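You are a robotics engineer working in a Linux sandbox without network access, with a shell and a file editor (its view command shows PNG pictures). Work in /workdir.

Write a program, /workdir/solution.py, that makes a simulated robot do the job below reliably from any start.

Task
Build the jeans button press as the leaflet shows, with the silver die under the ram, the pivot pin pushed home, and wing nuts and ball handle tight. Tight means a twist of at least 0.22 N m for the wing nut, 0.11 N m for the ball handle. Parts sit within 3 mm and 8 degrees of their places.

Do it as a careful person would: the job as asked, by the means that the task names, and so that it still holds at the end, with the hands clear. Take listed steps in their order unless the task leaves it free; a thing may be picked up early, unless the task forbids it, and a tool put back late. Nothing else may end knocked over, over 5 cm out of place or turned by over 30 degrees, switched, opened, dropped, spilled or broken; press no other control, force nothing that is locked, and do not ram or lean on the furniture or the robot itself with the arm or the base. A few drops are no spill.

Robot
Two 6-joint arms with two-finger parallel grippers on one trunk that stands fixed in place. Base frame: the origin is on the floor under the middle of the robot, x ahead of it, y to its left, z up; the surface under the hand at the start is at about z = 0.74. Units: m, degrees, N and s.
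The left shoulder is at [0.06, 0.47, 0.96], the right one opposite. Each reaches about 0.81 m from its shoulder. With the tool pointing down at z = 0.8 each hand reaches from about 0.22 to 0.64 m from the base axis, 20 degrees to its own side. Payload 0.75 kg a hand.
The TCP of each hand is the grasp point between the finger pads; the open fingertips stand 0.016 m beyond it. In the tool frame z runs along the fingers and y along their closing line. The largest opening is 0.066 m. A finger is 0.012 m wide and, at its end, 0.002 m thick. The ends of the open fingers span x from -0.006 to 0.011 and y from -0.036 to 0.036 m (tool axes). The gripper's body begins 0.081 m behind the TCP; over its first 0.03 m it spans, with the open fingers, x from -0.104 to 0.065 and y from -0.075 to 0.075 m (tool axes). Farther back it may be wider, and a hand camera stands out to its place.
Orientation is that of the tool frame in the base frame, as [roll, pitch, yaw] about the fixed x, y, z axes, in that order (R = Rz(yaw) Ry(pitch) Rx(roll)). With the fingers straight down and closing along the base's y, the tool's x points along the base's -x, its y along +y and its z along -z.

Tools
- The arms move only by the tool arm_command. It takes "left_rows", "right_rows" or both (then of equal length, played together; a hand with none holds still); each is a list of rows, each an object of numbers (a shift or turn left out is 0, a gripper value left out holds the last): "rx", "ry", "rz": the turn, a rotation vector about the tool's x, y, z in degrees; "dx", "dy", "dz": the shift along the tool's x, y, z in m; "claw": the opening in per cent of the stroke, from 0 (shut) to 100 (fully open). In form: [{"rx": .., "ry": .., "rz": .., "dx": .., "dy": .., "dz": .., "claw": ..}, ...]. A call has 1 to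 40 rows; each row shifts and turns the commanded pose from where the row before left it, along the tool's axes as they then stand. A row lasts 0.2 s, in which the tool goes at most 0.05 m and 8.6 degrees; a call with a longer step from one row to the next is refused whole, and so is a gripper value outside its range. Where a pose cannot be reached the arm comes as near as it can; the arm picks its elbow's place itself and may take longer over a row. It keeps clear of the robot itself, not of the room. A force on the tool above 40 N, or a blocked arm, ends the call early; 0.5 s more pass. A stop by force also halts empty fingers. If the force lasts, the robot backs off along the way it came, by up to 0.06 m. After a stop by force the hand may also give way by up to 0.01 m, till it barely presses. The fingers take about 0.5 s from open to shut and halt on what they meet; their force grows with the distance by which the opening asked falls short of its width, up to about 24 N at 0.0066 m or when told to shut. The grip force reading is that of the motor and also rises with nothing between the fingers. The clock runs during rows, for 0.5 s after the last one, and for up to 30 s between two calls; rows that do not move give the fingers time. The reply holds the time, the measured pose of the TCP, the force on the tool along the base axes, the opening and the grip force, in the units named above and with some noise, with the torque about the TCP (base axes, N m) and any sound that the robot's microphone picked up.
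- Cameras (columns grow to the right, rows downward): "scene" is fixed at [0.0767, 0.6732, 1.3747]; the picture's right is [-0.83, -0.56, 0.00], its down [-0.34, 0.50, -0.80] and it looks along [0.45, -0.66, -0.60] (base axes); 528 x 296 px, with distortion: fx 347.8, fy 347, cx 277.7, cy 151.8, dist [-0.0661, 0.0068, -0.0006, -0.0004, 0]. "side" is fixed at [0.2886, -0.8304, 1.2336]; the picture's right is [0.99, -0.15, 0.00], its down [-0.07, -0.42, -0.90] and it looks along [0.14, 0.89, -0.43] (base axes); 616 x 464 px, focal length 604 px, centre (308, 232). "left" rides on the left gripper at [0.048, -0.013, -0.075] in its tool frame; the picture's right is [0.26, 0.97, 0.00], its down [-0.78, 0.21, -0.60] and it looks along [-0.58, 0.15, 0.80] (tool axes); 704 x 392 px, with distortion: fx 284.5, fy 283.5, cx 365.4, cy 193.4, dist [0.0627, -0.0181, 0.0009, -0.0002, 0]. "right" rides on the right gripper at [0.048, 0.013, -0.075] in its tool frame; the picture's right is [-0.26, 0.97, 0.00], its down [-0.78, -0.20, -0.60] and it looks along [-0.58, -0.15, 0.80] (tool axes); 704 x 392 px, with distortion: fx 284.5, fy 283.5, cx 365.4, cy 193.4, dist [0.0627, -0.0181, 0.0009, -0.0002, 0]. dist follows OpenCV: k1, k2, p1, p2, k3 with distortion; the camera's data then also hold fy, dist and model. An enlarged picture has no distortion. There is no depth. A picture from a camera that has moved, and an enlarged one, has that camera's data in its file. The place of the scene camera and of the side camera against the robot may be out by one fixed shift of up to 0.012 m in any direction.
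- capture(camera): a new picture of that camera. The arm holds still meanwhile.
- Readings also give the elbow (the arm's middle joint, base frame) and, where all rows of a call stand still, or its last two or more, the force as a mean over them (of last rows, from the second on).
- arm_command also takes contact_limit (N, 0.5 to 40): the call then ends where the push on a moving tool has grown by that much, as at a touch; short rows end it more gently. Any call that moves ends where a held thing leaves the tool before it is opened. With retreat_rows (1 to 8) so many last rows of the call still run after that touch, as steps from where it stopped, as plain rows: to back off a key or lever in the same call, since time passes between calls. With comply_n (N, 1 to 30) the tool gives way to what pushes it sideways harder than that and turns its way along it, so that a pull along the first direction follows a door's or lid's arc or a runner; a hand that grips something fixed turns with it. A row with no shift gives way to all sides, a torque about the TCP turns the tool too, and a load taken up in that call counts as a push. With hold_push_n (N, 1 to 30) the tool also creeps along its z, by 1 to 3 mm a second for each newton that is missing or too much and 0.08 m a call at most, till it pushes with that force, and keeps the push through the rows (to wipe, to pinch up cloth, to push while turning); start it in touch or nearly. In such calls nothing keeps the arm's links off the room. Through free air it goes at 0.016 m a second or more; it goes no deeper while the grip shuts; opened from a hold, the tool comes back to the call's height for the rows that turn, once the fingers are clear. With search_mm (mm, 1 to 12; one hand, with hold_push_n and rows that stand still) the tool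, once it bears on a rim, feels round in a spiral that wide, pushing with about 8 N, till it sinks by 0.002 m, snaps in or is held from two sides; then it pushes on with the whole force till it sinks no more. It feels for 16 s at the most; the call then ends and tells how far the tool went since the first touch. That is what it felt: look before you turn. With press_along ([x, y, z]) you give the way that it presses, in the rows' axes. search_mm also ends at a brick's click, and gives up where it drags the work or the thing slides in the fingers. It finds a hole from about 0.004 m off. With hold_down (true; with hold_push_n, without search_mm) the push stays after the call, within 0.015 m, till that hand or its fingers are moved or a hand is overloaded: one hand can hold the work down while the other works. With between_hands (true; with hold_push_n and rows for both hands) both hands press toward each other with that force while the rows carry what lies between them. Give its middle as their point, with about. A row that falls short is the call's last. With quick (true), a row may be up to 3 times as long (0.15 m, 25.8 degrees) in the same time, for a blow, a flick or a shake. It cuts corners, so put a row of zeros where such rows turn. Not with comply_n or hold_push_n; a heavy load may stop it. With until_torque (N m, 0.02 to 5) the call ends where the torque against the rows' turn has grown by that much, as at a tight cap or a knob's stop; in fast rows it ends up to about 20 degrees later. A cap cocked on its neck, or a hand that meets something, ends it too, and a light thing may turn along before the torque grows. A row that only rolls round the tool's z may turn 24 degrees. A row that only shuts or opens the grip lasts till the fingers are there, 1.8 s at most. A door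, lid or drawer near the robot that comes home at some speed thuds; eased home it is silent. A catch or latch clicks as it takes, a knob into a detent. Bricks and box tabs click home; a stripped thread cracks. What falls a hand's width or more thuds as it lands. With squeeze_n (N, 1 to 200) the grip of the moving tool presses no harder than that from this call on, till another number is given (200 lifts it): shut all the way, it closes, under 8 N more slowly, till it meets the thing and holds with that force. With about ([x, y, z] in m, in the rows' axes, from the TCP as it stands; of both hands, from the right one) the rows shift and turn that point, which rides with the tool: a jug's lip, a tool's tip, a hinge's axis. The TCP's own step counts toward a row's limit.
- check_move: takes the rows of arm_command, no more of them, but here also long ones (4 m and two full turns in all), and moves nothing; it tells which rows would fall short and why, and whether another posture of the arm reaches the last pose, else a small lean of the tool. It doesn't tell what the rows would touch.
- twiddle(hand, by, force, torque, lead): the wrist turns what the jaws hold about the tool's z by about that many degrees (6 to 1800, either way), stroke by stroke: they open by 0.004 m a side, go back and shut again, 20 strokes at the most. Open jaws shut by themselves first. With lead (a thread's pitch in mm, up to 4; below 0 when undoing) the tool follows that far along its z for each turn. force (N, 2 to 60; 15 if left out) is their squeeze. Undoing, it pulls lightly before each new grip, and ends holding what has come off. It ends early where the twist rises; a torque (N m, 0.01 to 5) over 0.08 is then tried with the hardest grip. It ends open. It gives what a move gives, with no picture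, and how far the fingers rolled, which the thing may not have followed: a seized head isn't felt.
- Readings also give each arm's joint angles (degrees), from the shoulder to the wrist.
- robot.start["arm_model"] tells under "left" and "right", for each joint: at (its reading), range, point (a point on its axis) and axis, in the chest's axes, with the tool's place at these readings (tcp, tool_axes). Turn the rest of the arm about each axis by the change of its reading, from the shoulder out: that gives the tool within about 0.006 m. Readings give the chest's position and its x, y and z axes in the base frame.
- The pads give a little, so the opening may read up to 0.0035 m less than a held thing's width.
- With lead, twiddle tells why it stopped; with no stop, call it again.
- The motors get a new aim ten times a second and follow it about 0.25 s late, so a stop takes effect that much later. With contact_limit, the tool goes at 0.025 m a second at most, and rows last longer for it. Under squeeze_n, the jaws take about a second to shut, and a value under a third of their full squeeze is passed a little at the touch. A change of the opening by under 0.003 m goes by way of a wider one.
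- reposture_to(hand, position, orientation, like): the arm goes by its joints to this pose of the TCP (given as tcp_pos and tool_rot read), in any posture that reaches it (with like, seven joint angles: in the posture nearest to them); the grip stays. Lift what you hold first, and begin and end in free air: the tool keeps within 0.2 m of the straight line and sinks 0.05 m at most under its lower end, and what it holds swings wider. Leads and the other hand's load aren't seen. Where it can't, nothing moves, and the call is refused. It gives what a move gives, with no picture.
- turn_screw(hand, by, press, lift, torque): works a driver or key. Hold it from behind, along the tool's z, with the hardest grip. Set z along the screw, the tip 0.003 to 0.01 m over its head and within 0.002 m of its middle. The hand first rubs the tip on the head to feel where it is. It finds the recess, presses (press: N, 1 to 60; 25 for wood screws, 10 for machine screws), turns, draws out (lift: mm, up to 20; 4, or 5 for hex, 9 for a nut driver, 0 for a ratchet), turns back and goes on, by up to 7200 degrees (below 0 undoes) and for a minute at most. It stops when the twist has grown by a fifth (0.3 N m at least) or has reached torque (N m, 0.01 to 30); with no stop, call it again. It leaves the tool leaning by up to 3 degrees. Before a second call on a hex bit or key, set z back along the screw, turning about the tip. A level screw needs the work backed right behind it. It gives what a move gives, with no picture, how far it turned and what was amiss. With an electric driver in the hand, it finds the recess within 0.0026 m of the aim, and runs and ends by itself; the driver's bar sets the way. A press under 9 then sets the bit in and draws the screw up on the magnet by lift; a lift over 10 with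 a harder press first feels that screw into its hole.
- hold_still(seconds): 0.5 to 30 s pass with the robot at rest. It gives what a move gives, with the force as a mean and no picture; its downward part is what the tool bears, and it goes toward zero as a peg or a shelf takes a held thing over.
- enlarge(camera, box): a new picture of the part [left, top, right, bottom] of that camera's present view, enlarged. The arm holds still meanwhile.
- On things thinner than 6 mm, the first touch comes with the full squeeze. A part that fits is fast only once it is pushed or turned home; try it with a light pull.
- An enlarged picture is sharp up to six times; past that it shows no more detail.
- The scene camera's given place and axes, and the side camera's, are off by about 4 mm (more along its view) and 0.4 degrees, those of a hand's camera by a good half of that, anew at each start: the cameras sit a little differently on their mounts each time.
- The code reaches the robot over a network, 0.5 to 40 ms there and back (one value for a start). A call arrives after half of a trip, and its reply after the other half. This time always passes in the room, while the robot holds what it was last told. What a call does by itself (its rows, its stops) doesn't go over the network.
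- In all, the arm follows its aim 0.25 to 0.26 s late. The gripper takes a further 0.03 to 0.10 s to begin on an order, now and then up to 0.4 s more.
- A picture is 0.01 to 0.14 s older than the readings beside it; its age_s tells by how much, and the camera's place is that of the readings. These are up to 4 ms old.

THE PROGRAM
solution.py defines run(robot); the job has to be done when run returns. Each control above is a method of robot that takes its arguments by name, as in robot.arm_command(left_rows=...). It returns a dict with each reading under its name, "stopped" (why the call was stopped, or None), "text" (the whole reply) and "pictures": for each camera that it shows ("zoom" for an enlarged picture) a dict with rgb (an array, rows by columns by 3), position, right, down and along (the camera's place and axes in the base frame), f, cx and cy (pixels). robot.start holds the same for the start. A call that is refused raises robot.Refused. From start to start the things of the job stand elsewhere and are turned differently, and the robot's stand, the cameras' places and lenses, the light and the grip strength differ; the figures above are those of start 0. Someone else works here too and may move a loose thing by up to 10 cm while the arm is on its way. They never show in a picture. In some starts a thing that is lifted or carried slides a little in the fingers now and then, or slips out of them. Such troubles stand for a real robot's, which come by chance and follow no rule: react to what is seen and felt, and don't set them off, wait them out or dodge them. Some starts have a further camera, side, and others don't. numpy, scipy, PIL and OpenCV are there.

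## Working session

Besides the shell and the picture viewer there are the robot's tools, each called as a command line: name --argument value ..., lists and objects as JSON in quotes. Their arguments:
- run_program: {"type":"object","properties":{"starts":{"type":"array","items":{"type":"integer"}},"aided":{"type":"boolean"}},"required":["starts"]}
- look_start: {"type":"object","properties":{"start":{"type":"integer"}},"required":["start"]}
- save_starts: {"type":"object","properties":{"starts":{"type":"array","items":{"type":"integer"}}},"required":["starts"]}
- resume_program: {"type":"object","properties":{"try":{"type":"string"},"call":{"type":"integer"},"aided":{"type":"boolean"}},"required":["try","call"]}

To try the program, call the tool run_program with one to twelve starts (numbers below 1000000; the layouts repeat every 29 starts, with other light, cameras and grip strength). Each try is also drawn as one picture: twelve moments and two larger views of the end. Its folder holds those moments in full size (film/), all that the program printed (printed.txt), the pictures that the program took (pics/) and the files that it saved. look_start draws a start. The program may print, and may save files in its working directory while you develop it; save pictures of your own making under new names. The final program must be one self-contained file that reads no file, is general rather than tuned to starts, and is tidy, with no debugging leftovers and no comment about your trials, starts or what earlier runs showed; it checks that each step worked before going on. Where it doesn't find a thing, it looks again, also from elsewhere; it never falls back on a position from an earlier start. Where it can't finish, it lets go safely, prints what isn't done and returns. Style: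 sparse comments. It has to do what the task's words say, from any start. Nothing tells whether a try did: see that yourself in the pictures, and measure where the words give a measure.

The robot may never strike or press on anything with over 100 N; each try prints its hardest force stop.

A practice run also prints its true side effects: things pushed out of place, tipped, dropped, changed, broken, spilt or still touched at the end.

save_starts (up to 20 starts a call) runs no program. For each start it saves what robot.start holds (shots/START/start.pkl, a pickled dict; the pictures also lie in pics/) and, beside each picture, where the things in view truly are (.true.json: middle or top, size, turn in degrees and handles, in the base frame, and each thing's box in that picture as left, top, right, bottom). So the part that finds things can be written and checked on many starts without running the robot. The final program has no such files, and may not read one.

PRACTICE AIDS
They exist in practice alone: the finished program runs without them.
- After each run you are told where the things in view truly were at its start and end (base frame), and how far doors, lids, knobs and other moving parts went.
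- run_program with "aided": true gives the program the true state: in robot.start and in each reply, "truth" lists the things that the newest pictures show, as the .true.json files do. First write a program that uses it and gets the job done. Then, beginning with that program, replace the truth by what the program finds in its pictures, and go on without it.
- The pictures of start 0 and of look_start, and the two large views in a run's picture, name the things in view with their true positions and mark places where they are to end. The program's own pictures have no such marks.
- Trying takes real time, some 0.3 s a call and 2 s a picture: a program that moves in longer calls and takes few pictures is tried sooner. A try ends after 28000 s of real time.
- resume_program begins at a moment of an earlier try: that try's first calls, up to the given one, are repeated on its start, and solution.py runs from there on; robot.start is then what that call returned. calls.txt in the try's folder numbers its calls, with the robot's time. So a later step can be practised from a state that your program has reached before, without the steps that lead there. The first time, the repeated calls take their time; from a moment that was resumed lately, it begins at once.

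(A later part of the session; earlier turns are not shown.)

```bash
cd /workdir && cat src/plan.py
```

```text
class Hold:
    """One way to have a part in the fingers; G is the part's pose in the tool's frame."""

    def __init__(self, arm, kind, grip, pitch, flip):
        centre, axis, width, depth, self.price = grip
        y = unit(axis)
        z = rot(y * pitch) @ ((0, 1, 0) if y[2] else -UP)
        R = np.column_stack([np.cross(y * flip, z), y * flip, z])
        self.G = inv(pose(R, (centre - R @ (3.2, 0, 16.5 - depth)) / 1000))
        self.arm, self.kind, self.grip, self.pitch, self.flip = arm, kind, grip, pitch, flip
        self.centre, self.width = np.divide(centre, 1000), width / 1000
        self.corners = np.vstack([fingers(round(width) + 6).corners, palm(-arm.sign).corners])

    def resembles(self, other):
        return (self.arm, self.grip, self.flip) == (other.arm, other.grip, other.flip) and abs(self.pitch - other.pitch) < 15 * DEG

    def fits(self):
        own, shut = apply(self.G, SHAPES[self.kind].skin), fingers(round(self.width * 1000) + 3)
        return min(shape.gap(own + (0, 0, back)).min() for shape in (shut, palm(-self.arm.sign)) for back in (0, 0.01, 0.025)) > 0

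    def entry(self):
        """How far back the fingers are clear of the part."""
        own = apply(self.G, SHAPES[self.kind].skin)
        return max(0.04, 0.028 - own[np.abs(own[:, :2]).max(1) < 0.04, 2].min())


def holds(arm, kind):
    pitches = range(-170 if kind in ('frame', 'lever') else 0, 181, 10)
    return [Hold(arm, kind, grip, pitch * DEG, flip) for grip in GRIPS[kind] for pitch in pitches for flip in (1, -1)]


def strain(arm, T, near=None):
    """How awkward one pose or many are for fine work; about 1 near a limit."""
    q, stretch, spare = arm.solve(T, near)
    bend, rise = np.abs(q[..., 4]), T[..., 2, 2]
    cost = ((np.maximum(np.maximum(stretch - 0.54, 0.27 - stretch), 0) / 0.045) ** 2 + (np.maximum(30 * DEG - bend, 0) / (18 * DEG)) ** 2
            + (np.maximum(14 * DEG - spare, 0) / (10 * DEG)) ** 2 + 0.5 * (1 + rise) + 0.05 * q[..., 3] ** 2)
    return np.where((bend < 5 * DEG) | (spare < 1 * DEG) | (stretch > 0.595) | (stretch < 0.16) | (rise > 0.2), np.inf, cost)


class Stance:
    """The arm with a hold on a part that lies at P: it comes along its fingers and leaves by rise, or the other way round."""

    def __init__(self, hold, P, rise, slack):
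        self.hold, self.P, self.rise, self.opening = hold, P, rise, hold.width + 2 * slack
        self.T = P @ inv(hold.G)
        self.entry, self.lifted = shifted(self.T, -self.T[:3, 2] * hold.entry), shifted(self.T, rise)
        self.q = hold.arm.solve(self.T)[0]
        self.q_entry, self.q_lifted = (hold.arm.ik(T, self.q) for T in (self.entry, self.lifted))
        self.q_over = self.q_lifted
        if hold.kind == 'frame' and self.q_lifted is not None:
            self.q_lifted = hold.arm.turned_to(self.q[:3] - (0, 0, rise[2] / Chain.FORE), self.T[:3, :3], self.q)
            self.q_over = hold.arm.solve(shifted(self.T, 0.6 * rise), self.q)[0] - np.radians([0, 3, 0, 0, 0, 0])

    def widen(self, P):
        """Opens the fingers so far that they pass a part that lies askew at P; False if they cannot."""
        own = apply(inv(self.T) @ P, SHAPES[self.hold.kind].skin)
        while self.opening < STROKE - 0.002:
            if min(fingers(round(self.opening * 1000)).gap(own + (0, 0, back)).min() for back in (0, 0.008, 0.02)) > 0.003:
                return True
            self.opening += 0.003
        return False

    def price(self, space):
        """What narrow gaps and an awkward way in or out cost."""
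        hold = self.hold
        if not hold.fits or any(q is None or np.abs(q - self.q).max() > 0.8 for q in (self.q_entry, self.q_lifted, self.q_over)):
            return math.inf
        gap = space.forearm(self.q)
        for T, opening in ((self.T, self.opening), (self.T, hold.width), (self.entry, self.opening),
                           (between(self.T, self.entry, 0.4), self.opening), (self.lifted, hold.width)):
            gap = min(gap, space.gap(T, opening))
            if gap < 0.0003:
                return math.inf
        toil = max(hold.arm.toil(self.q, (hold.kind, hold.G)) - 0.92, 0)
        return 1.5 * (max(0.006 - gap, 0) / 0.005) ** 2 + 0.3 * min(float(strain(hold.arm, self.lifted, self.q)), 10) + 4 * toil


class Station:
    """A place where a part is picked up or put down: the poses that will do, and the cost of each hold on each."""

    def __init__(self, P, rise, spins, slack, price=0.0, seat=None):
        self.P, self.rise, self.slack, self.price, self.seat = P, np.asarray(rise, float), slack, price, seat
        self.poses = [P @ pose(rot_z(2 * math.pi * k / spins)) for k in range(spins)]
        self.prices, self.plain = [0.0] * spins, spins
        self.stances = {}

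    def loosen(self, askew=False):
        """Adds grips that are a little high; with askew also those that turn the lever as the fingers shut."""
        for height in (0.0015, 0.003):
            self.poses += [shifted(P, UP * height) for P in self.poses[:self.plain]]
            self.prices += [0.8 + 500 * height] * self.plain
        centre = apply(self.P, np.divide(GRIPS['lever'][0][0], 1000))
        for yaw, roll, height in itertools.product((0, -15, 15, -25, 25, -35, 35, -45, 45) * askew, (0, -8, 8, -16, 16, -24, 24), (0, 2)):
            P = turned(turned(self.P, centre, self.P[:3, 0] * roll * DEG), centre, UP * yaw * DEG)
            self.poses.append(shifted(P, UP * (height + abs(roll) / 10) / 1000))
            self.prices.append(1 + (yaw / 25) ** 2 + (roll / 14) ** 2 + height)
        return self

    def rate(self, grips, spaces):
        self.spaces, self.costs = spaces, []
        for arm, group in itertools.groupby(grips, lambda hold: hold.arm):
            group = list(group)
            T = np.array(self.poses)[None] @ np.array([inv(hold.G) for hold in group])[:, None]
            cost = strain(arm, T) + np.array([hold.price for hold in group])[:, None] + self.prices
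            lowest = (T[..., 2, :3] @ np.array([hold.corners.T for hold in group])).min(-1) + T[..., 2, 3]
            cost[lowest < spaces[arm].scene.level(self.P[:3, 3])] = np.inf
            if self.seat:
                ray = T[..., :3, :3] @ unit((0, 0, 0.012) - arm.lens[:3, 3])
                cost += 0.8 * (1 - np.abs(ray @ unit(self.rise)))
            self.costs.append(cost)
        self.costs = np.vstack(self.costs)
        return self

    def check(self, grips, h):
        """Checks the cheapest pose for a hold against the room; returns its stance if that had been done before."""
        k, hold = int(self.costs[h].argmin()), grips[h]
        if (h, k) in self.stances:
            return self.stances[h, k]
        space = self.spaces[hold.arm]
        stance = self.stances[h, k] = Stance(hold, self.poses[k], self.rise, self.slack)
        if k >= 3 * self.plain and not (stance.widen(self.P) and space.gap_of(SHAPES[hold.kind], stance.P, False) > 0.004):
            self.costs[h, k] = math.inf
        else:
            self.costs[h, k] += stance.price(space)
        if self.seat and self.costs[h, k] < math.inf:
            self.costs[h, k] += self.seat(stance, space)
        return None


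def cheapest_chain(stations, grips, fewest, most):
    """The cost of the best way from the first station to the last in so many legs, and its first pick and put."""
    least = np.array([station.costs.min(1) for station in stations])
    prices, last = np.array([station.price for station in stations]), len(stations) - 1
    no_first_put, no_pick = np.zeros(least.shape), np.zeros(least.shape)

    @functools.lru_cache(None)
    def linked(source, goal, h):
        hold, ends = grips[h], (stations[source].check(grips, h).q_lifted, stations[goal].check(grips, h).q_over)
        return hold.kind != 'frame' or stations[source].spaces[hold.arm].carry(*ends, hold, hold.G) is not None

    while True:
        spent, layers = np.r_[0, np.full(last, np.inf)], []
        for legs in range(1, most + 1):
            picked = spent[:, None] + least + no_pick
            put = picked.min(0) + least + prices[:, None] + (no_first_put if legs == 1 else 0)
            layers.append((put[last].min() if legs >= fewest else math.inf, picked.argmin(0), put.argmin(1)))
            spent = np.r_[np.inf, put[1:last].min(1), np.inf]
        count = int(np.argmin([layer[0] for layer in layers]))
        if layers[count][0] == math.inf:
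            return math.inf, None, None
        chain, k = [], last
        for _, source, hold in layers[count::-1]:
            chain.insert(0, (source[hold[k]], k, hold[k]))
            k = chain[0][0]
        ends = [(last, chain[-1][2])] + [(k, h) for *both, h in chain for k in both]
        unchecked = next(((k, h) for k, h in ends if stations[k].check(grips, h) is None), None)
        if unchecked:
            least[unchecked] = stations[unchecked[0]].costs[unchecked[1]].min()
            continue
        source, goal, h = next((leg for leg in chain[::-1] if not linked(*leg)), (None,) * 3)
        if source is None:
            return (layers[count][0], *(stations[k].check(grips, chain[0][2]) for k in chain[0][:2]))
        (no_pick[source] if source else no_first_put[goal])[h] = math.inf


def free_stations(scene, kind, space):
    """Stations on free parts of the board at which a part can be put down to be gripped anew."""
    shape, found = SHAPES[kind], []
    taken = cKDTree(space.points[:, :2])
    for way, price in PAUSES[kind]:
        count = 1 if way == (0, 0) and kind not in SPINS else 18
        for yaw in np.arange(count) * 2 * math.pi / count:
            P = shifted(scene.board.T @ lying(kind, way, yaw), UP * 0.002 * (kind == 'washer'))
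            foot = apply(P, shape.skin)[:, :2]
            foot = foot[np.unique(np.round(foot / 0.008), axis=0, return_index=True)[1]]
            for xs, ys in itertools.product(*CELLS):
                places = np.array(list(itertools.product(xs, ys))) / 100
                room = np.minimum(taken.query(foot + places[:, None], distance_upper_bound=0.05)[0].min(1), 0.05)
                room[np.any(np.abs(foot + places[:, None] - scene.board.T[:2, 3]) > (0.205, 0.335), (1, 2))] = 0
                if room.max() > 0.014:
                    station = Station(shifted(P, (*places[room.argmax()], 0)), UP * LIFT, SPINS.get(kind, 12 if count > 1 else 24),
                                      0.005, 2.5 + price + 0.012 / room.max())
                    found.append(station.loosen() if price > 2 else station)
    return found


def plan_transfer(scene, arms, part, goal, coming=None):
    """The first pick and put on a part's way to the goal station, and whether that put is the last.

    With coming, the points of what is yet to be built: the move that gets the part out from behind it, or None if it can stay.
    """
    points = scene.points(part)
    now = {arm: Space(scene, arm, points) for arm in arms}
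    later = now if coming is None else {arm: Space(scene, arm, np.vstack([points, coming])) for arm in arms}
    grips = [hold for arm in arms for hold in holds(arm, part.kind)]
    for hold in grips:
        hold.price += 1.2 * sum(hold.resembles(other) for other in part.failed)

    def start(spaces):
        P = part.T @ pose(rot_z(-math.atan(part.T[2, 0] / part.T[2, 1]))) if rolls(part.kind, part.T) else part.T
        return Station(P, UP * LIFT, SPINS.get(part.kind, 24), 0.005).loosen(part.kind == 'lever').rate(grips, spaces)

    first = start(later)
    cost, pick, put = cheapest_chain([first, goal.rate(grips, later)], grips, 1, 1)
    if cost > 5.5:
        pauses = [station.rate(grips, later) for station in free_stations(scene, part.kind, later[arms[0]])]
        cost, pick, put = cheapest_chain([first] + pauses + [goal], grips, 1, 3)
        if coming is not None:
            sooner, pick, put = cheapest_chain([start(now)] + pauses + [goal], grips, 2, 3)
            note('stage?', part.kind, cost, sooner)
            if sooner < cost - 0.2:
                return pick, put, False
    if coming is not None:
        return None
    if pick is None:
        scene.doubt(part)
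        raise Setback('no way to grip the ' + part.kind)
    note('plan', part.kind, pick.hold.arm.side, pick.hold.grip[:2], round(pick.hold.pitch / DEG), pick.hold.flip, cost, put in goal.stances.values())
    return pick, put, put in goal.stances.values()


def plan_grip(scene, arms, part):
    """A stance at which a part can be gripped where it is."""
    grips = [hold for arm in arms for hold in holds(arm, part.kind)]
    station = Station(part.T, UP * 0.005, 1, 0.005).rate(grips, {arm: Space(scene, arm, scene.points(part)) for arm in arms})
    while station.costs.min() < math.inf:
        stance = station.check(grips, int(station.costs.min(1).argmin()))
        if stance:
            return stance
    raise Setback('no way to grip the ' + part.kind)


def plan_put(scene, part, arm):
    """A stance at which a held part can be put down out of the way."""
    spaces, hold = {arm: Space(scene, arm, scene.points(part))}, arm.hold
    stations = [station.rate([hold], spaces) for station in free_stations(scene, part.kind, spaces[arm])]
    while True:
        station = min(stations, key=lambda station: station.costs.min() + station.price, default=None)
        if station is None or station.costs.min() == math.inf:
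            raise Setback('no place to put the %s down' % part.kind)
        stance = station.check([hold], 0)
        if stance and (not arm.heavy or spaces[arm].carry(arm.q, stance.q_over, hold, arm.held[1])):
            return stance
        if stance:
            station.costs.flat[station.costs.argmin()] = math.inf


ARC = 6 * DEG
SLACK = 0.012
# The openings at which the fingers drive the wings and pass them, and how far the wings then lag behind the tool.
DRIVING, PASSING, LAG = 0.021, 0.043, 52 * DEG


def arc(space, T, q, S, opening, steps, margin=0.003):
    """Joint waypoints that take the tool from T clockwise round the z axis of S as far as there is room."""
    path = []
    for k in range(1, steps + 1):
        U = turned(T, S[:3, 3], -S[:3, 2] * k * ARC)
        before, q = q, space.arm.ik(U, q, 0.59, 5 * DEG)
        if q is None or np.abs(q - before).max() > 0.4 or abs(q[4]) < 14 * DEG or min(space.gap(U, opening), space.forearm(q)) < margin:
            break
        path.append(q)
    return path


class Orbit:
    """An arc round the ball's axis along which an arm can turn it with one hold: from the spin high down to low."""

    def __init__(self, hold, high, path, price):
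        self.hold, self.arm, self.path, self.price = hold, hold.arm, path, price
        self.high, self.low = high, high - ARC * (len(path) - 1)

    @property
    def twist(self):
        """The torque about the vertical: the mean of two ways to reckon it."""
        return (self.arm.torque[2] - self.arm.twist / self.arm.told[2, 2]) / 2

    def pose(self, S, spin):
        return S @ pose(rot_z(spin)) @ inv(self.hold.G)

    def joints(self, S, spin):
        return self.arm.solve(self.pose(S, spin), self.path[int(np.clip((self.high - spin) / ARC, 0, len(self.path) - 1))])[0]

    def way(self, S, start, end, skew=np.zeros(3)):
        """Joint waypoints between two spins; over the whole arc the axis shifts by skew."""
        return [self.joints(shifted(S, skew * (self.high - spin) / (self.high - self.low)), spin)
                for spin in np.linspace(start, end, 2 + int(abs(end - start) / ARC))[1:]]


def above(spaces, S):
    return [Space(space.scene, space.arm, space.points[space.points[:, 2] > S[2, 3] + 0.009]) for space in spaces]


def orbits(spaces, S):
    found = []
    for space, pitch, flip in itertools.product(above(spaces, S), (0, 6, 12, 18, 24, 30, 37, 45, 55), (1, -1)):
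        hold = Hold(space.arm, 'ball', GRIPS['ball'][0], pitch * DEG, flip)
        poses = np.array([S @ pose(rot_z(-k * ARC)) @ inv(hold.G) for k in range(60)])
        cost, (q, stretch, spare) = strain(space.arm, poses), space.arm.solve(poses)
        _, far, left = space.arm.solve(poses @ pose(None, (0, 0, -0.035)))
        cost[(stretch > 0.587) | (far > 0.594) | (np.minimum(spare, left) < 4 * DEG)] = np.inf
        cost += [c < 4 and 4 * max(1.4 - 200 * min(space.gap(T, hold.width + SLACK), space.forearm(j)), 0) ** 2 for c, T, j in zip(cost, poses, q)]
        for limit in (1.5, 4):
            linked = (np.abs(q - np.roll(q, -1, 0)).max(1) < 0.3) & (cost < limit) & np.roll(cost < limit, -1)
            for first in np.flatnonzero(linked & ~np.roll(linked, 1)):
                k = (first + np.arange(min(np.argmin(np.roll(linked, -first)), 50) + 1)) % 60
                if len(k) > 4:
                    found.append(Orbit(hold, -first * ARC, q[k], cost[k].mean() + 0.3 * cost[k].max() + 0.03 * max(pitch - 24, 0)))
    if not found:
        raise Setback('no way to turn the ball')
    return found


class Fork:
    """The parted fingers as a fork that drives a nut by its wings: the tool leans clear of the frame and rolls about its own axis."""

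    HEIGHT, OPENING = 0.011, PASSING

    def __init__(self, arm, tilt, yaw):
        self.arm, self.tilt, self.yaw = arm, tilt, yaw
        self.lean = rot(rot_z(yaw)[:, 1] * tilt)
        self.high = self.low = self.price = None

    @property
    def twist(self):
        return self.arm.twist * math.cos(self.tilt)

    @property
    def spin(self):
        x = self.lean.T @ self.arm.tool[:3, 0]
        return self.low - 1 + (math.atan2(x[1], x[0]) - self.low + 1) % (2 * math.pi)

    def tips(self, opening):
        """How high the fingertips are in the mean, for the lower one to stay above the washer."""
        return max(0.0045, (opening / 2 + 0.003) * math.sin(self.tilt))

    def point(self, opening):
        """The point of the tool that lies on the nut's axis."""
        return TIP - (0, 0, (self.HEIGHT - self.tips(opening)) / math.cos(self.tilt))

    def pose(self, S, spin, opening):
        R = self.lean @ rot_z(spin) * (1, -1, -1)
        return pose(R, S[:3, 3] + UP * self.HEIGHT - R @ self.point(opening))

    def joints(self, S, spin, opening=DRIVING):
        roll = self.arm.solve(self.pose(S, spin, opening), self.arm.q)[0][5]
        return self.arm.reaching(self.point(opening), S[:3, 3] + UP * self.HEIGHT, roll)

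    def way(self, S, start, end, opening):
        return [self.joints(S, spin, opening) for spin in np.linspace(start, end, 2 + int(abs(end - start) / (22 * DEG)))]

    def wings(self, S):
        """The highest spin of the wings behind which the fingers can still close in."""
        return self.high + 42 * DEG - (self.high + 42 * DEG - heading(S)) % math.pi

    def awkwardness(self, poses, shunned):
        cost = np.max([strain(self.arm, poses @ pose(None, (0, 0, -back))) * share for back, share in ((0, 1), (0.035, 0.5))], 0)
        return cost + (self.tilt / (17 * DEG)) ** 2 + 2 * sum(
            type(other) is type(self) and other.arm is self.arm and angle_between(self.lean, other.lean) < 0.15 for other in shunned)

    def narrowness(self, space, poses, q):
        return np.array([5 * max(1 - min(space.gap(T, self.OPENING), space.forearm(j)) / 0.0065, 0) ** 2 for T, j in zip(poses, q)])


class Wrench(Fork):
    """The fingers shut on the nut's hub, where the wings cannot slip past them; good for a short stroke from the spin high."""

    HEIGHT, OPENING = 0.006, 0.028

    def __init__(self, arm, tilt, yaw, high):
        super().__init__(arm, tilt, yaw)
        self.high, self.low = high, high - 80 * DEG

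    def tips(self, opening):
        across, along = np.abs(self.lean @ rot_z(self.high))[2, :2]
        return 0.005 * across + max(0.0025, 0.009 * along + 0.001, (opening / 2 + 0.002) * along - 0.001)


def plan_fork(spaces, S, shunned):
    """The best fork with room for strokes of half a turn."""
    options, spins = [], -np.arange(36) * 10 * DEG
    for space, tilt, yaw in itertools.product(above(spaces, S), range(6, 40, 3), range(0, 360, 15)):
        fork = Fork(space.arm, tilt * DEG, yaw * DEG)
        poses = np.array([fork.pose(S, spin, PASSING) for spin in spins])
        cost = fork.awkwardness(poses, shunned)
        options.append((cost.min(), cost, fork, space, poses))
    best, windows = None, (np.arange(36)[:, None] + np.arange(24)) % 36
    for least, cost, fork, space, poses in sorted(options, key=lambda option: option[0]):
        if least >= (best.price if best else math.inf):
            break
        q = space.arm.solve(poses)[0]
        cost += fork.narrowness(space, poses, q)
        # A stroke should end where the leaning fingers do not ride up on the wings.
        riding = (fork.tilt / (20 * DEG) * np.sin(spins - 230 * DEG - fork.yaw - 22 * DEG)) ** 2
        prices = np.where(np.abs(np.diff(q[windows], axis=1)).max((1, 2)) < 0.4, cost[windows].max(1) + 0.8 * riding, np.inf)
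        first = prices.argmin()
        fork.high, fork.low, fork.price = spins[first], spins[first] - 230 * DEG, prices[first]
        if fork.price < (best.price if best else least + 7):
            best = fork
    if best is None:
        raise Setback('no way to turn the wing nut')
    return best


def plan_wrench(spaces, S, shunned):
    """The best wrench for a nut whose wings stand as in S."""
    options, best = [], None
    for space, tilt, yaw, half in itertools.product(above(spaces, S), range(3, 34, 3), range(0, 360, 15), (0, math.pi)):
        wrench = Wrench(space.arm, tilt * DEG, yaw * DEG, heading(S) + half - 20 * DEG)
        poses = np.array([wrench.pose(S, spin, wrench.OPENING) for spin in np.linspace(wrench.high, wrench.low + 15 * DEG, 5)])
        cost = wrench.awkwardness(poses, shunned) + (poses[0, 2, 1] / 0.3) ** 2 + (poses[0, 2, 1] / 0.28) ** 6 + 0.3 * space.arm.parked
        options.append((cost.max(), cost, wrench, space, poses))
    for least, cost, wrench, space, poses in sorted(options, key=lambda option: option[0]):
        if least >= (best.price if best else math.inf):
            break
        q = space.arm.solve(poses)[0]
        narrow = wrench.narrowness(space, poses, q)
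        wrench.price = np.max(cost + narrow)
        if narrow.max() < 5 and np.abs(np.diff(q, axis=0)).max() < 0.5 and wrench.price < (best.price if best else math.inf):
            best = wrench
    if best is None:
        raise Setback('no way to tighten the wing nut')
    return best


def plan_pin(spaces, frame, pinch, short):
    """An arm, its pose in the frame's axes when it has got the pin home, and the joint angles from which it sets out.

    Its fingers span the pin's head and the far cheek beside the pin's tip, or without pinch stand shut behind the head.
    """
    options = []
    for space, pitch, flip in itertools.product(spaces, range(-90, 91, 10), (1, -1)):
        out = rot_y(pitch * DEG) @ UP
        y = unit(5 * out + (0, 46, 0)) * flip if pinch else np.cross(out, (0, flip, 0))
        z = -unit(out - y * (out @ y))
        R = np.column_stack([np.cross(y, z), y, z])
        tip = (28, -9.5, 158.2) + 3.5 * out if pinch else (28, -40.5, 158.2) - 4 * out
        local = pose(R, tip / 1000 - R @ TIP)
        T = frame @ local
        first = shifted(T, -frame[:3, 1] * (short / 2 if pinch else short + 0.005))
        q = space.arm.ik(shifted(first, -T[:3, 2] * 0.04), space.arm.solve(T)[0])
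        if q is not None and min(space.gap(first, STROKE * pinch), space.gap(T, STROKE * pinch), space.forearm(q)) > 0.001:
            options.append((float(strain(space.arm, T)) + (pitch / 90) ** 2, space.arm, local, q))
    if min([math.inf] + [option[0] for option in options]) == math.inf:
        raise Setback('no way to push the pin')
    return min(options, key=lambda option: option[0])[1:]
```

```bash
cd /workdir && cat src/find.py; cat src/fit.py
```

```text
TINTS = {'frame': 'green', 'lever': 'red'}
HUES = {'ball': 'dark', 'black die': 'black', 'brass die': 'brass', 'pin': 'brass'}
CORES = {'washer': (0, 0, 1), 'wing nut': (0, 0, 5), 'ram': (0, 0, 80), 'pin': (0, 0, 41), 'ball': (0, 0, 21)}
AREA = (0.22, 0.52)


def over(value, low, high):
    return np.clip((value - low) / (high - low), 0, 1)


def tints(rgb, grey):
    """How surely each pixel has each of the colours that tell things apart."""
    rgb = rgb.astype(np.float32) / grey
    level = rgb.mean(-1)
    r, g, b = np.moveaxis(rgb, -1, 0) / (level + 0.05)
    red = over(r - g, 0.7, 1.0)
    return {'green': over(np.minimum(g - r, 2 * (g - b)), 0.08, 0.2), 'red': red, 'brass': over(g - b, 0.55, 0.8) * (1 - red),
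            'orange': over(r - b, 0.3, 0.7) * (1 - red), 'grey': 1 - over(np.abs(r - b), 0.12, 0.25),
            'black': 1 - over(level, 0.4, 0.55), 'dark': 1 - over(level, 0.65, 0.85)}


def chart(view, values, valid):
    """A map of values over a picture, and of where they count, at half its size."""
    return view, values[::2, ::2].copy(), valid[::2, ::2].copy()


def tint_maps(views, tint, darkest=45):
    return [chart(view, blur(tints(view.rgb, view.grey)[tint], 1.5), (view.rgb.max(2) >= darkest) & ~covered(view, view.blockers)) for view in views]


def cells_of(px, values):
    return np.moveaxis(np.clip(np.round(px[..., ::-1] / 2), 0, np.subtract(values.shape[-2:], 1)).astype(int), -1, 0)


def covered(view, things):
    """The pixels behind which these things lie."""
    mask = np.zeros((view.h, view.w), np.uint8)
    for shape, T, _ in things:
        for solid in shape.solids:
            C = apply(inv(view.T) @ T, solid.corners)
            C = np.vstack([C[:, None] + (C - C[:, None]) * k / 8 for k in range(8)]).reshape(-1, 3) if C[:, 2].min() < 0.01 else C
            px = view.pixels(C[C[:, 2] >= 0.01])
            if len(px) > 2:
                cv2.fillConvexPoly(mask, cv2.convexHull(np.clip(px, -2e4, 2e4).astype(np.int32)), 1)
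    return cv2.dilate(mask, np.ones((9, 9), np.uint8)) > 0


def shown(maps, P):
    """The mean of the maps over the views that show these points, and the number of those views."""
    total, seen = np.zeros(P.shape[:-1]), np.zeros(P.shape[:-1])
    for view, values, valid in maps:
        px = view.project(P)
        v, u = cells_of(px, values)
        valid = view.inside(px) & valid[v, u]
        total, seen = total + values[v, u] * valid, seen + valid
    return total / (seen + 0.2), seen


def vote(maps, inner, outer, places, yaws):
    """The place and turn at which the inner points show the maps' colour and the outer points do not."""
    shares = np.array([shown(maps, places[:, None] + np.vstack([inner, outer]) @ rot_z(yaw).T)[0] for yaw in yaws])
    score = shares[..., :len(inner)].mean(2) - shares[..., len(inner):].mean(2)
    turn, place = np.unravel_index(score.argmax(), score.shape)
    return places[place], yaws[turn], score.max()


def border(x, y, z=0.0):
    """Points round a rectangle with these half sides."""
    return np.array([(x * a, y * b, z) for t in np.linspace(-1, 1, 9) for a, b in ((t, 1), (t, -1), (1, t), (-1, t))])


def spot_base(views):
    """Roughly where the base lies."""
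    maps = tint_maps(views, 'orange')
    inner, outer = lattice((0, 0), (0.11, 0.044), 0.022, 0.02), np.vstack([border(0.145, 0.075, 0.01), border(0.17, 0.1)])
    place, yaw, score = vote(maps, inner, outer, lattice((0.48, 0), (0.16, 0.3), 0.02), np.radians(range(-180, 0, 30)))
    if score < 0.1:
        raise Setback('the base is not to be seen')
    inner = np.vstack([inner, border(0.122, 0.052, 0.002), border(0.122, 0.052, 0.02)])
    place, yaw, _ = vote(maps, inner, outer, lattice(place, 0.036, 0.004), yaw + np.radians(range(-15, 16, 3)))
    return pose(rot_z(yaw), place)


def find_base(views):
    fits, rough = [], spot_base(views)
    for x, y in ((0, 0), (0, 12), (0, -12), (14, 0), (-14, 0)):
        for turn in (0, math.pi):
            T = fit_shape(views, SHAPES['base'], at(rough, x, y, 0, rot_z(turn)), leeway((8, 8, 0.1), (0.02, 0.02, 4)), 0.01)[0]
            fits.append(fit_shape(views, SHAPES['base'], T, leeway((3, 3, 0.1), (0.02, 0.02, 2)), 0.003))
        T, share, _ = max(fits, key=lambda fit: fit[1])
        note('base', T[:3, 3] * 1e3, (T - rough)[:3, 3] * 1e3, [round(f[1], 2) for f in fits])
        if share > 0.6:
            break
    if share < 0.42:
        raise Setback('the base is not to be seen')
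    return T


def find_board(views, near):
    """The board, whose middle lies on a grid line one way and between two the other way."""
    places = lattice((np.round(near[:2] / GRID) + (0.5, 0)) * GRID, 0.12, GRID)
    return pose(None, vote(tint_maps(views, 'grey'), border(0.2, 0.33), border(0.22, 0.35, TABLE_Z - BOARD_Z), places, [0])[0])


def find_tinted(scene, views, part):
    """The pose of the frame or the lever, found by its colour, or None."""
    maps = tint_maps(views, TINTS[part.kind])
    cells = scene.lattice(scene.board.T[:2, 3], AREA, 0.006) + UP * 0.008
    cells = cells[shown(maps, cells)[0] > 0.65]
    if len(cells) < 8:
        return None
    maps = [entry for entry in maps if entry[0].inside(entry[0].project(cells), -60).any()]
    views = [entry[0] for entry in maps]
    fits, blockers = [], [(other.shape, other.T, -0.0002) for other in scene.things(part)]
    for way in RESTS[part.kind]:
        skin = apply(lying(part.kind, way, 0), part.shape.skin)
        inner, outer = skin[::len(skin) // 50], border(*(np.abs(skin[:, :2]).max(0) + 0.012))
        middle, heading, _ = vote(maps, inner, outer, scene.lattice(np.median(cells, 0), 0.06, 0.012), np.radians(range(0, 360, 12)))
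        for turn in (0, math.pi):
            place, yaw, _ = vote(maps, inner, outer, scene.lattice(middle, 0.012, 0.003), heading + turn + np.radians(range(-9, 10, 3)))
            T = scene.rest(part.kind, way, yaw, place)
            for shift, reach in ((5, 0.01), (3, 0.005), (1.5, 0.002)):
                T, share, _ = fit_shape(views, part.shape, T, leeway((shift, shift, 0.6 * shift), 0.5 * shift), reach, blockers, 200)
            fits.append((share * shown(maps, apply(T, part.shape.skin[::9]))[0].mean() ** 2, share, T))
        note(part.kind, way, [np.round(f[:2], 2) * 100 for f in fits[-2:]])
        if max(fit[0] for fit in fits) > 0.5 or max(fit[1] for fit in fits) > 0.68:
            break
    _, share, T = max(fits, key=lambda fit: fit[0])
    return T if share > 0.4 else None


def gradients(rgb):
    """The picture's colour gradient as a tensor, so that its strength across any direction can be read off."""
    img = blur(rgb, 1.0)
    gx, gy = (cv2.Sobel(img, -1, *order, ksize=3) / 8 for order in ((1, 0), (0, 1)))
    return np.dstack([(gx * gx).sum(2), (gx * gy).sum(2), (gy * gy).sum(2)]) / (img.mean(2, keepdims=True) / 120 + 0.15)


def edge_maps(view):
    """For eight directions: how clear an edge runs across that direction at or near each pixel."""
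    xx, xy, yy = np.moveaxis(gradients(view.rgb), -1, 0)
    maps = []
    for angle in np.arange(8) * math.pi / 8:
        c, s = math.cos(angle), math.sin(angle)
        across = np.maximum(c * c * xx + 2 * c * s * xy + s * s * yy, 0)
        clear = across / (across + 60 + 8 * np.abs(xx + yy - across))
        maps.append(blur(cv2.dilate(clear, np.ones((4, 4), np.uint8)), 1.5)[::2, ::2])
    return (np.array(maps) * 255).astype(np.uint8)


def coarse_gradients(view):
    """The gradients of a picture without the board's grid lines."""
    return gradients(cv2.morphologyEx(view.rgb, cv2.MORPH_OPEN, np.ones((3, 3), np.uint8)))


def texture(view):
    tensor = coarse_gradients(view)
    return chart(view, blur(over(np.sqrt(tensor[..., 0] + tensor[..., 2]), 3, 9), 4), ~covered(view, view.blockers))


def clutter(scene, view):
    """How thickly edges of more than one direction lie that belong to nothing known, and where that can be told."""
    tensor = coarse_gradients(view)
    power = tensor[..., 0] + tensor[..., 2] + 1e-6
    flat = [scene.board, scene.base, scene.holders] + [scene.frame] * scene.frame.built
    hidden = covered(view, view.blockers + [(part.shape, part.T, 0) for part in scene.things(*flat)])
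    known = hidden.astype(np.uint8)
    for part in flat:
        for u, v in edge_points(view, part.shape, part.T, (), 900)[1].astype(int):
            cv2.circle(known, (u, v), 4, 1, -1)
    weight = over(np.sqrt(power), 4, 11) * (known == 0) / power
    xx, xy, yy = np.moveaxis(blur(tensor * weight[..., None], 9), -1, 0)
    return chart(view, xx + yy - np.hypot(xx - yy, 2 * xy), ~hidden)


def clutter_spots(scene, views, heights):
    """Places at which the views agree that something unknown lies at these heights."""
    maps, spots = [clutter(scene, view) for view in views], []
    cells = scene.lattice(scene.board.T[:2, 3], AREA, 0.004)
    for height in heights:
        level = shown(maps, cells + UP * height)[0].reshape(len(np.unique(cells[:, 0])), -1).astype(np.float32)
        peaks = np.flatnonzero((level == cv2.dilate(level, np.ones((7, 7), np.uint8))) & (level > 0.02))
        spots += [(cells[k], height) for k in peaks[np.argsort(-level.flat[peaks])][:24]]
    return spots


class Search:
    """Finds small parts in enlarged pictures: their outlines are tried, in each way they can rest, wherever something lies."""

    def __init__(self, scene, views):
        self.scene, self.views = scene, views
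        self.edges = functools.lru_cache(None)(edge_maps)
        self.colours = {tint: tint_maps(views, tint, 0) for tint in set(HUES.values())}
        self.colours['texture'] = [texture(view) for view in views]

    def facing(self, point):
        """The views that show this point best."""
        things = [(part.shape, part.T, 0) for part in self.scene.things()]
        clear = [view for view in self.views if view.inside(view.project(point), 6) and not any(
            shape.hides(apply(inv(T), [point]), apply(inv(T), view.T[:3, 3]))[0] for shape, T, _ in view.blockers + things)]
        return sorted(clear, key=lambda view: np.linalg.norm(view.T[:3, 3] - point) + 0.1 * (not view.inside(view.project(point), 35)))[:5]

    def colour(self, tint, P, views):
        return shown([entry for entry in self.colours[tint] if entry[0] in views], P)[0].mean()

    def suits(self, kind, T, views):
        """Whether the colours there are those of the part."""
        core = apply(T, np.add(CORES.get(kind, (0, 0, 17)), lattice((0, 0), 3, 3, (-3, 3))) / 1000)
        if kind in HUES:
            return self.colour(HUES[kind], core, views) > 0.42
        if self.colour('texture', core, views) < {'spring': 0.2, 'ram': 0}.get(kind, 0.04):
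            return False
        return (self.colour('black', core, views) < 0.75 or kind == 'spring') and (self.colour('brass', core, views) < 0.4 or kind == 'washer')

    def sweep(self, kind, way, spot, views):
        """The best match of the outline near the spot, and its pose."""
        shape, best = SHAPES[kind], (0, None)
        span = 0 if max(way) % 180 == 0 and kind != 'wing nut' else math.pi * (1 if max(way) % 180 == 0 or kind == 'spring' else 2)
        start = shifted(lying(kind, way, 0), spot)
        half = np.maximum(np.ptp(apply(start, shape.corners), axis=0)[:2] / 2 + 0.002, 0.012)
        shifts = lattice((0, 0), half, 0.0025, 0)
        for yaw in np.arange(0, span + 1e-6, 0.0042 / half.max()):
            T, moves, total, count = turned(start, spot, UP * yaw), shifts @ rot_z(yaw).T, 0, 25
            moves[:, 2] = self.scene.support(spot + moves) - spot[2]
            for view in views:
                P, _, normal = edge_points(view, shape, T, (), 50)
                v, u = cells_of(view.project(P + moves[:, None]), self.edges(view))
                sector = np.round(np.arctan2(normal[:, 1], normal[:, 0]) * 8 / math.pi).astype(int) % 8
                total, count = total + self.edges(view)[sector, v, u].sum(1) / 255, count + len(P)
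            if total.max() / count > best[0]:
                best = total.max() / count, shifted(T, moves[total.argmax()])
        return best

    def rate(self, kind, T):
        """Fits a part there; returns how much speaks for it, and its pose."""
        shape = SHAPES[kind]
        centre = apply(T, shape.middle)
        views = self.facing(centre + UP * 0.004)
        blockers = [(part.shape, part.T, 0.001 if part.shape.radius < 0.06 else -0.0002) for part in self.scene.things()]
        if not views or any(other.gap(apply(inv(U) @ T, shape.skin)).min() < -0.002 for other, U, _ in blockers):
            return -1, T
        T, share, count = fit_shape(views, shape, T, play(kind, T, 2), 0.003, blockers, 120)
        chance = 0.25 if kind == 'spring' else 0.3
        chance += 0.05 * sum(other == kind and math.dist(place, centre) < 0.01 for other, place in self.scene.letdowns)
        return (share * count / (count + 20) - chance) * shape.radius ** 0.3 * 3 if self.suits(kind, T, views) else -1, T

    def matches(self, spot, height, kinds):
        """What may lie at this spot, or stand there with its top at that height."""
        views, near = self.facing(spot + UP * height)[:3], lattice(spot, 0.012, 0.004, spot[2] + height)
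        tinted = {tint: self.colour(tint, near, views) > 0.04 for tint in self.colours}
        found = [(*self.sweep(kind, way, spot, views), kind) for kind in kinds for way in RESTS[kind]
                 if views and tinted.get(HUES.get(kind), True) and (height < 0.05 or kind == 'ram' and way[1] != 86)]
        found = sorted((m for m in found if m[0] > 0.25 and self.suits(m[2], m[1], views)), key=lambda m: -m[0])
        stash(spot=(spot, height, 0, [(m[2], m[0]) for m in found]))
        return [(*self.rate(kind, T), kind) for _, T, kind in found[:6]]

    def find(self, parts):
        """Gives as many of these parts as can be found their poses, the surest first; returns the spots left unexplained."""
        options, tried, spots = [], [], []
        for heights, least in (((0.008,), 0.27), ((0.008, 0.08), 0.22), ((0.008, 0.08), 0.14)):
            kinds = {part.kind for part in parts if part.T is None}
            spots = clutter_spots(self.scene, self.views, heights) if kinds else []
            for spot, height in spots:
                if all(np.linalg.norm(spot + UP * height - other) > 0.006 for other in tried):
                    tried.append(spot + UP * height)
                    options += self.matches(spot, height, kinds)
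            while max([0] + [option[0] for option in options]) > least:
                options.sort(key=lambda option: option[0])
                before, T, kind = options.pop()
                part = next((part for part in parts if part.kind == kind and part.T is None), None)
                score, T = self.rate(kind, T) if part else (0, T)
                if score < before - 0.03:
                    options.append((score, T, kind))
                    continue
                centre = apply(T, part.shape.middle)
                rival = max([0] + [value for value, U, other in options if np.linalg.norm(apply(U, SHAPES[other].middle) - centre) < 0.025
                                   and (other != kind or abs(U[2, 2] - T[2, 2]) > 0.3 and kind != 'spring')])
                part.doubtful = score < max(0.2, rival + 0.05) or len(self.facing(centre + UP * 0.004)) < 2
                part.T = T
                note('found', kind, part.centre * 1e3, round(float(T[2, 2]), 2), score, 'rival', rival, 'DOUBT' * bool(part.doubtful))
        if all(part.T is not None for part in parts):
            return []
        return [spot for spot, _ in clutter_spots(self.scene, self.views, (0.008,))[:4]]


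def fit_pin(view, P, blockers):
    """The pose of the pin that sticks in the fork, where it may droop, and the share of its edges found; P is its pose when home."""
    maps, shape = tint_maps([view], 'brass', 0), SHAPES['pin']
    head, beyond = (lattice((0, 0), 0.005, 0.005, heights) for heights in ((0.033, 0.038, 0.043, 0.048), (0.06, 0.064)))
    mouth, poses = apply(P, (0, 0, 0.031)), []
    for short, droop, yaw in itertools.product(range(0, 28, 2), (0, 5, 10), (0, -7, 7)):
        if max(droop, abs(yaw)) <= 2 + short / 2:
            poses.append(turned(at(P, 0, 0, short), mouth, (np.cross(UP, P[:3, 2]) * droop + UP * yaw) * DEG))
    poses.sort(key=lambda T: shown(maps, apply(T, beyond))[0].mean() / 2 - shown(maps, apply(T, head))[0].mean())
    prior, fits = leeway((1.5, 1.5, 3), (3, 3, 10), P[:3, :3]), []
    for T, spin in itertools.product(poses[:12], range(0, 60, 15)):
        T, share, count = fit_shape([view], shape, T @ pose(rot_z(spin * DEG)), prior, 0.003, blockers, 160, (0, 0, 0.041))
        fits.append((share * count / (count + 10) * over(shown(maps, apply(T, head))[0].mean(), 0.1, 0.4), T))
    return max(fits, key=lambda fit: fit[0])[::-1]


def edge_points(view, shape, T, blockers, count):
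    """The shape's visible edges: points in the world, their pixels, and unit normals in the picture."""
    eye = view.T[:3, 3]
    P, along = shape.outline(apply(inv(T), eye), count * (8 if shape.radius > 0.06 else 1))
    P, along = apply(T, P), along @ T[:3, :3].T
    px = view.project(P)
    keep = view.inside(px, 3) & ((P - eye) @ view.T[:3, 2] > 0.02)
    keep &= np.diff(np.floor(np.cumsum(keep) * min(1, count / (keep.sum() + 1e-9))), prepend=0) > 0
    for other, place, grow in [(shape, T, -0.0002)] + list(blockers) + view.blockers:
        if keep.any():
            back = inv(place)
            keep[keep] = ~other.hides(apply(back, P[keep]), apply(back, eye), grow)
    P, px = P[keep], px[keep]
    d = view.project(P + along[keep] * 1e-4) - px
    return P, px, d[:, ::-1] * [1, -1] / (np.linalg.norm(d, axis=1, keepdims=True) + 1e-9)


def edges_near(view, px, normal, reach, most=4):
    """Offsets along each normal at which the picture has an edge, and how clear these edges are."""
    coarse = max(1.0, reach / 14)
    step = 0.7 * coarse
    offsets = np.arange(-int(reach / step) - 2, int(reach / step) + 3) * step
    line = px[:, None] + offsets[:, None] * normal[:, None]
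    side = (normal[:, ::-1] * [1, -1])[:, None] * 1.6 * coarse
    one, two, three = view.colours(np.array([line - side, line, line + side]), 0.7 * coarse)
    mean = (one + two + three) / 3
    level = np.sqrt(mean[:, 1:-1].mean(2) / 120 + 0.15)
    across = np.linalg.norm(mean[:, 2:] - mean[:, :-2], axis=2) / level
    slant = np.linalg.norm(one - three, axis=2)[:, 1:-1] * (step / 1.6 / coarse) / level
    lo, mid, hi = across[:, :-2], across[:, 1:-1], across[:, 2:]
    clear = mid ** 2 / (mid ** 2 + 12 ** 2 + 12 * slant[:, 1:-1] ** 2) * ((mid > lo) & (mid >= hi))
    where = offsets[2:-2] + step * np.clip(0.5 * (lo - hi) / np.minimum(lo - 2 * mid + hi, -1e-6), -0.5, 0.5)
    clear = clear * view.inside(line[:, 2:-2], 1) * (0.5 + 0.5 * mid / (mid.max(1, keepdims=True) + 1e-6))
    best = np.argsort(-clear, axis=1)[:, :most]
    return np.take_along_axis(where, best, 1), np.take_along_axis(clear, best, 1)


def leeway(shift, turn, axes=np.eye(3)):
    """Information matrix of a pose known to so many mm and degrees along the given axes."""
    B = np.kron(np.eye(2), axes)
    return B @ np.diag(1 / np.r_[np.broadcast_to(shift, 3) * 1e-3, np.radians(np.broadcast_to(turn, 3))] ** 2) @ B.T


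def fit_shape(views, shape, T, prior, reach=0.004, blockers=(), count=260, pivot=None, expected=None):
    """Moves T till the shape's edges lie on those in the pictures.

    Returns the pose, the share of the edges that were found, and how many were in view.
    """
    pivot = shape.middle if pivot is None else np.asarray(pivot, float)
    expected = T if expected is None else expected
    share, total = 0.0, 0
    for span in (reach, reach * 0.6, max(reach * 0.25, 0.0006), 0.0005):
        centre = apply(T, pivot)
        rows = []
        for view in views:
            P, px, normal = edge_points(view, shape, T, blockers, count)
            if len(P) < 4:
                continue
            slope = np.column_stack([np.sum((view.project(P + e * 1e-5) - px) * normal, 1) for e in np.eye(3)]) * 1e5
            width = max(span * view.f[0] / np.linalg.norm(centre - view.T[:3, 3]), 2.0)
            rows.append((np.hstack([slope, np.cross(P - centre, slope)]), *edges_near(view, px, normal, width * 1.3),
                         np.full(len(P), width), np.full(len(P), max(0.7, 0.00015 * np.linalg.norm(slope, axis=1).mean()))))
        if not rows:
            return T, 0.0, 0
        J, where, clear, width, floor = (np.concatenate(column) for column in zip(*rows))
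        off = np.r_[centre - apply(expected, pivot), rotvec(T[:3, :3] @ expected[:3, :3].T)]
        x = np.zeros(6)
        for part in (0.6, 0.5, 0.4, 0.3, 0.25, 0.2):
            sigma = np.maximum(width * part, floor)
            miss = where - (J @ x)[:, None]
            like = clear * np.exp(-0.5 * (miss / sigma[:, None]) ** 2)
            like /= like.sum(1, keepdims=True) + 0.15
            w = like.sum(1) / (2.5 * floor * np.sqrt(sigma / floor)) ** 2
            pull = np.sum(like * miss, 1) / (like.sum(1) + 1e-9)
            x += np.linalg.solve((J.T * w) @ J + prior, J.T @ (w * pull) - prior @ (off + x))
        R = rot(x[3:])
        T = pose(R, centre + x[:3] - R @ centre) @ T
        miss = (where - (J @ x)[:, None]) / (1.6 * floor[:, None])
        share, total = float(np.mean(np.max(np.minimum(clear * 1.6, 1) * np.exp(-0.5 * miss ** 2), 1))), len(J)
    return T, share, total
```

```bash
cd /workdir && for r in runs/040_* runs/039_*; do echo -n "$(basename $r): "; ./sc.sh $(basename $r) 13 200 2>/dev/null | grep -E "pull|followed" | sed 's/\[[0-9]*\] *//' | tr '\n' ' ' | cut -c1-330; echo; done; cat sc.sh; head -c 600 runs/040_start320/calls.txt
```

```text
040_start320: pull [-4.7 0.1 9.] moved [-4.8 -0.1 8.5] seen -4.91 followed 1.02 0.164 313 pull [1.9 -0. 9.] moved [2.9 -0.9 6.6] seen -7.22 followed 1 0.714 299 

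040_start321: pull [-0.3 -0. 9.] moved [-0.2 -1.2 8.2] seen -7.41 followed 1.04 0.778 288 

040_start322: pull [-5. 0.4 9.] moved [-6.3 -0.4 6.7] seen 7.4 followed 0.914 0.772 72 

040_start323: pull [3.3 0. 9.] moved [3.1 -0.3 8.] seen -8.3 followed 0.948 0.673 238 

040_start324: pull [4.5 0.1 9.] moved [5.6 -1.2 7.4] seen -9.25 followed 0.949 0.658 233 

040_start325: pull [-5. 0.3 6.] moved [-4.8 -0.4 5.3] seen 4.59 followed 0.434 0.477 193 pull [-5. 0.3 6.] moved [-4.7 0.3 6.2] seen 4.35 followed 0.894 0.405 108 

040_start328: 
040_start330: pull [4. 0.1 9.] moved [4.9 -0.6 8.1] seen -9.4 followed 0.891 0.613 233 

040_start333: pull [-4.3 0.1 9.] moved [-4.8 -0.9 6.2] seen 5.8 followed 0.833 0.733 68 

040_start334: pull [5. -0.1 9.] moved [5.8 -0.3 7.7] seen -6.54 followed 0.0427 0.891 160 pull [5. -0.1 9.] moved [6.8 -1.5 11.2] seen -7.82 followed 0.0699 0.85 182 pull [0.7 -0. 9.] moved [0.1 -2. 9.3] seen 3.64 followed 0.984 0.881 181 

040_start336: pull [3.5 0. 9.] moved [3.3 -1.6 9.1] seen -8.63 followed 0.851 0.74 223 

040_start337: pull [-5. 0.1 6.] moved [-5.7 -0.4 3.1] seen 5.09 followed 1.12 0.451 142 

039_start290: pull [0.9 -0. 9.] moved [1.3 -1.1 7.6] seen -7.47 followed 1.03 0.697 333 

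039_start291: pull [4.9 -0.8 9.] moved [5.4 -1.3 6.5] seen -8.34 followed 1.09 0.785 330 

039_start293: 
039_start295: 
039_start297: pull [-5. 0.2 6.] moved [-3.3 -1.1 9.3] seen 2.38 followed 2.29 0.674 84 

039_start298: pull [1.5 -0.1 9.] moved [3.6 -1.6 7.7] seen -8.51 followed 1.05 0.852 334 

039_start300: pull [-3.3 0. 9.] moved [-2.4 -1.2 10.] seen -8.56 followed 1.08 0.845 336 

039_start302: 
039_start303: pull [1.7 -0.1 9.] moved [1.9 -1.3 7.4] seen -7.22 followed 1.03 0.772 309 

039_start305: pull [3.6 -0.1 9.] moved [3.9 -1. 8.7] seen -5.13 followed 0.805 0.834 146 

039_start306: 
039_start309: 
#!/bin/sh
# sc.sh RUN k [width]: k-th step of a run
awk -v k=$2 '/=====/{c++} c==k' runs/$1/notes.txt | grep -v "stops so far\|checkpoint" | sed 's/  */ /g; s/\[ /[/g; s/ \]/]/g' | cut -c1-${3:-170}
1 0.8 s reposture_to
2 5.1 s arm_command
3 5.8 s reposture_to
4 8.7 s arm_command
5 8.7 s capture
6 12.2 s arm_command
7 12.2 s capture
8 12.3 s enlarge
9 12.3 s enlarge
10 14.2 s arm_command
11 14.2 s capture
12 14.3 s enlarge
13 14.3 s enlarge
14 16.4 s arm_command
15 16.4 s capture
16 16.5 s enlarge
17 16.5 s enlarge
18 18.8 s arm_command
19 18.8 s capture
20 18.9 s enlarge
21 18.9 s enlarge
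22 21.3 s arm_command
23 21.3 s capture
24 21.4 s enlarge
25 21.4 s enlarge
26 25.4 s arm_command
27 25.4 s capture
28 25.4 s enlarge
29 25.4 s enlarge
30 34.0 s arm_command
31 35.5 s arm_command
32 35.
```

```bash
cd /workdir && ./sc.sh 040_start334 13 230 | head -48
```

```text
[953] ===== ball clock 1555
[953] plan ball left ((0, 0, 21.5), (0, 1, 0)) 20 1 0.124 True
[953] go left 2 [-62.1 46.5 67.4 -11.8 48.2 -147.6]
[956] fit ball [0.1 -0.1 -1.3] [-0. -0.1 0.5] 0.91 151 1
[966] width 29.9 of 32 off [-0.7 -0.2 0.4]
[968] gauge ball [-0.1 0.2 -1.] [0.3 1.1 0.2] 0.869 3
[968] go left 3 [-24.7 15.2 89.5 -9.1 57. -153.1]
[970] gauge ball [-0.4 -0.1 1.1] [0.4 0.5 0.1] 0.87 3
[970] peek 32 150
[973] aim [1. 0.2 1.4] [0. 0.3 0.4] 0.734 499 1
[973] aim lever [-1.5 -1.9 3.9] [-1.4 0.2 -0.3] 0.778 742
[985] probe 2.4/8.2T 0.8/8.9 2.0/7.6T 0.2/6.0 0.6/5.9 0.6/3.3T 0.6/3.4 0.7/3.3T 0.8/1.3 0.7/0.6 0.8/-0.4 0.6/-3.3 met [0.8 0.1 -0.] turn [-0.3 -1.3 1.]
[985] start thread 132
[992] pull [5. -0.1 9.] moved [5.8 -0.3 7.7] seen -6.54
[993] followed 0.0427 0.891 160
[993] TRUE ball [-111.4 8.1 189.] yaw -63 tilt 13 | base [481. 130. 765.] -91
[999] gauge ball [-0.1 0. 0.2] [0.3 0.2 0.1] 0.868 3
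[999] peek 32 150
[1002] aim [0.4 -0.8 1.4] [0.2 0.3 -0.1] 0.746 456 1
[1002] aim lever [-1.3 0.4 0.3] [-0.5 0.2 0.6] 0.738 733
[1021] probe 1.6/7.0T 1.9/7.5T 1.6/7.7T 0.8/8.2 1.3/8.4T 0.2/6.7 0.4/6.6 0.8/5.0T 1.6/3.3T 0.8/3.3T 0.6/3.3T 0.4/3.4 1.2/3.2T 1.1/1.7T 0.2/1.2 0.4/-0.0 1.0/-0.0 1.5/-1.1 0.5/-2.7 met [0.7 -0.7 0.] turn [-0.6 -1.1 0.2]
[1021] start thread 138
[1029] pull [5. -0.1 9.] moved [6.8 -1.5 11.2] seen -7.82
[1030] followed 0.0699 0.85 182
[1030] TRUE ball [-111.4 8.1 194.] yaw -68 tilt 14 | base [481. 130. 765.] -91
[1030] SETBACK out of reach 
[1032] go left 3 [-29.1 21.2 117.3 -0.1 61.6 2.2]
[1034] gauge ball [0. -0. 0.] [0.4 -0.1 0.1] 0.89 3
[1040] press 0.5/8.8 0.5/4.0 0.5/1.9 0.5/1.4 0.5/1.3 0.5/1.3 turn [-0.1 -0.1 -0.1]
[1042] let go [-0. -0. 0.2] 56
[1044] fit ball [4.2 5.6 -1.] [-0.1 0.1 1.5] 0.888 144 7
[1044] plan ball left ((0, 0, 21.5), (0, 1, 0)) 0 1 0.105 True
[1044] go left 1 [-26.9 8.3 132.5 -0.9 39.4 -41.5]
[1047] fit ball [-0.7 -0. 0.3] [0.1 0.1 2.5] 0.859 141 1
[1053] width 29.9 of 32 off [1.2 -0. -0.]
[1055] gauge ball [0.1 0.1 -0.7] [-0.1 0.1 -0.] 0.84 3
[1055] go left 2 [-27.3 28.2 65.5 -2.5 85.8 50.1]
[1057] gauge ball [0. -0. -0.1] [0. 0.2 0.] 0.846 3
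[1057] peek 22 0
[1060] aim [1.2 -0. 1.1] [-0.1 0.3 -0.1] 0.707 295 1
[1060] aim lever [-1.8 0.1 -0.5] [0.6 0.2 0.6] 0.706 580
[1076] probe 1.8/9.9T 1.3/10.1T 0.4/10.5 0.5/8.8 0.8/6.6 0.6/5.8 1.5/5.4T 0.7/4.2T 0.6/4.1 1.1/1.8T 0.7/1.6T 0.6/1.6T 0.5/1.6 0.7/0.0 2.1/-0.2 1.4/-4.7 met [1.7 -1.1 0.] turn [-0.5 -0.6 0.7]
[1076] start thread 114
[1083] pull [0.7 -0. 9.] moved [0.1 -2. 9.3] seen 3.64
[1084] followed 0.984 0.881 181
[1084] TRUE ball [-109.2 -2.8 190.] yaw 61 tilt 4 | base [481. 130. 765.] -91
[1087] let go [0.2 0.5 0.1] 52
[1089] fit ball [1.2 -1. -3.5] [0.4 0.2 0.3] 0.855 141 1
```

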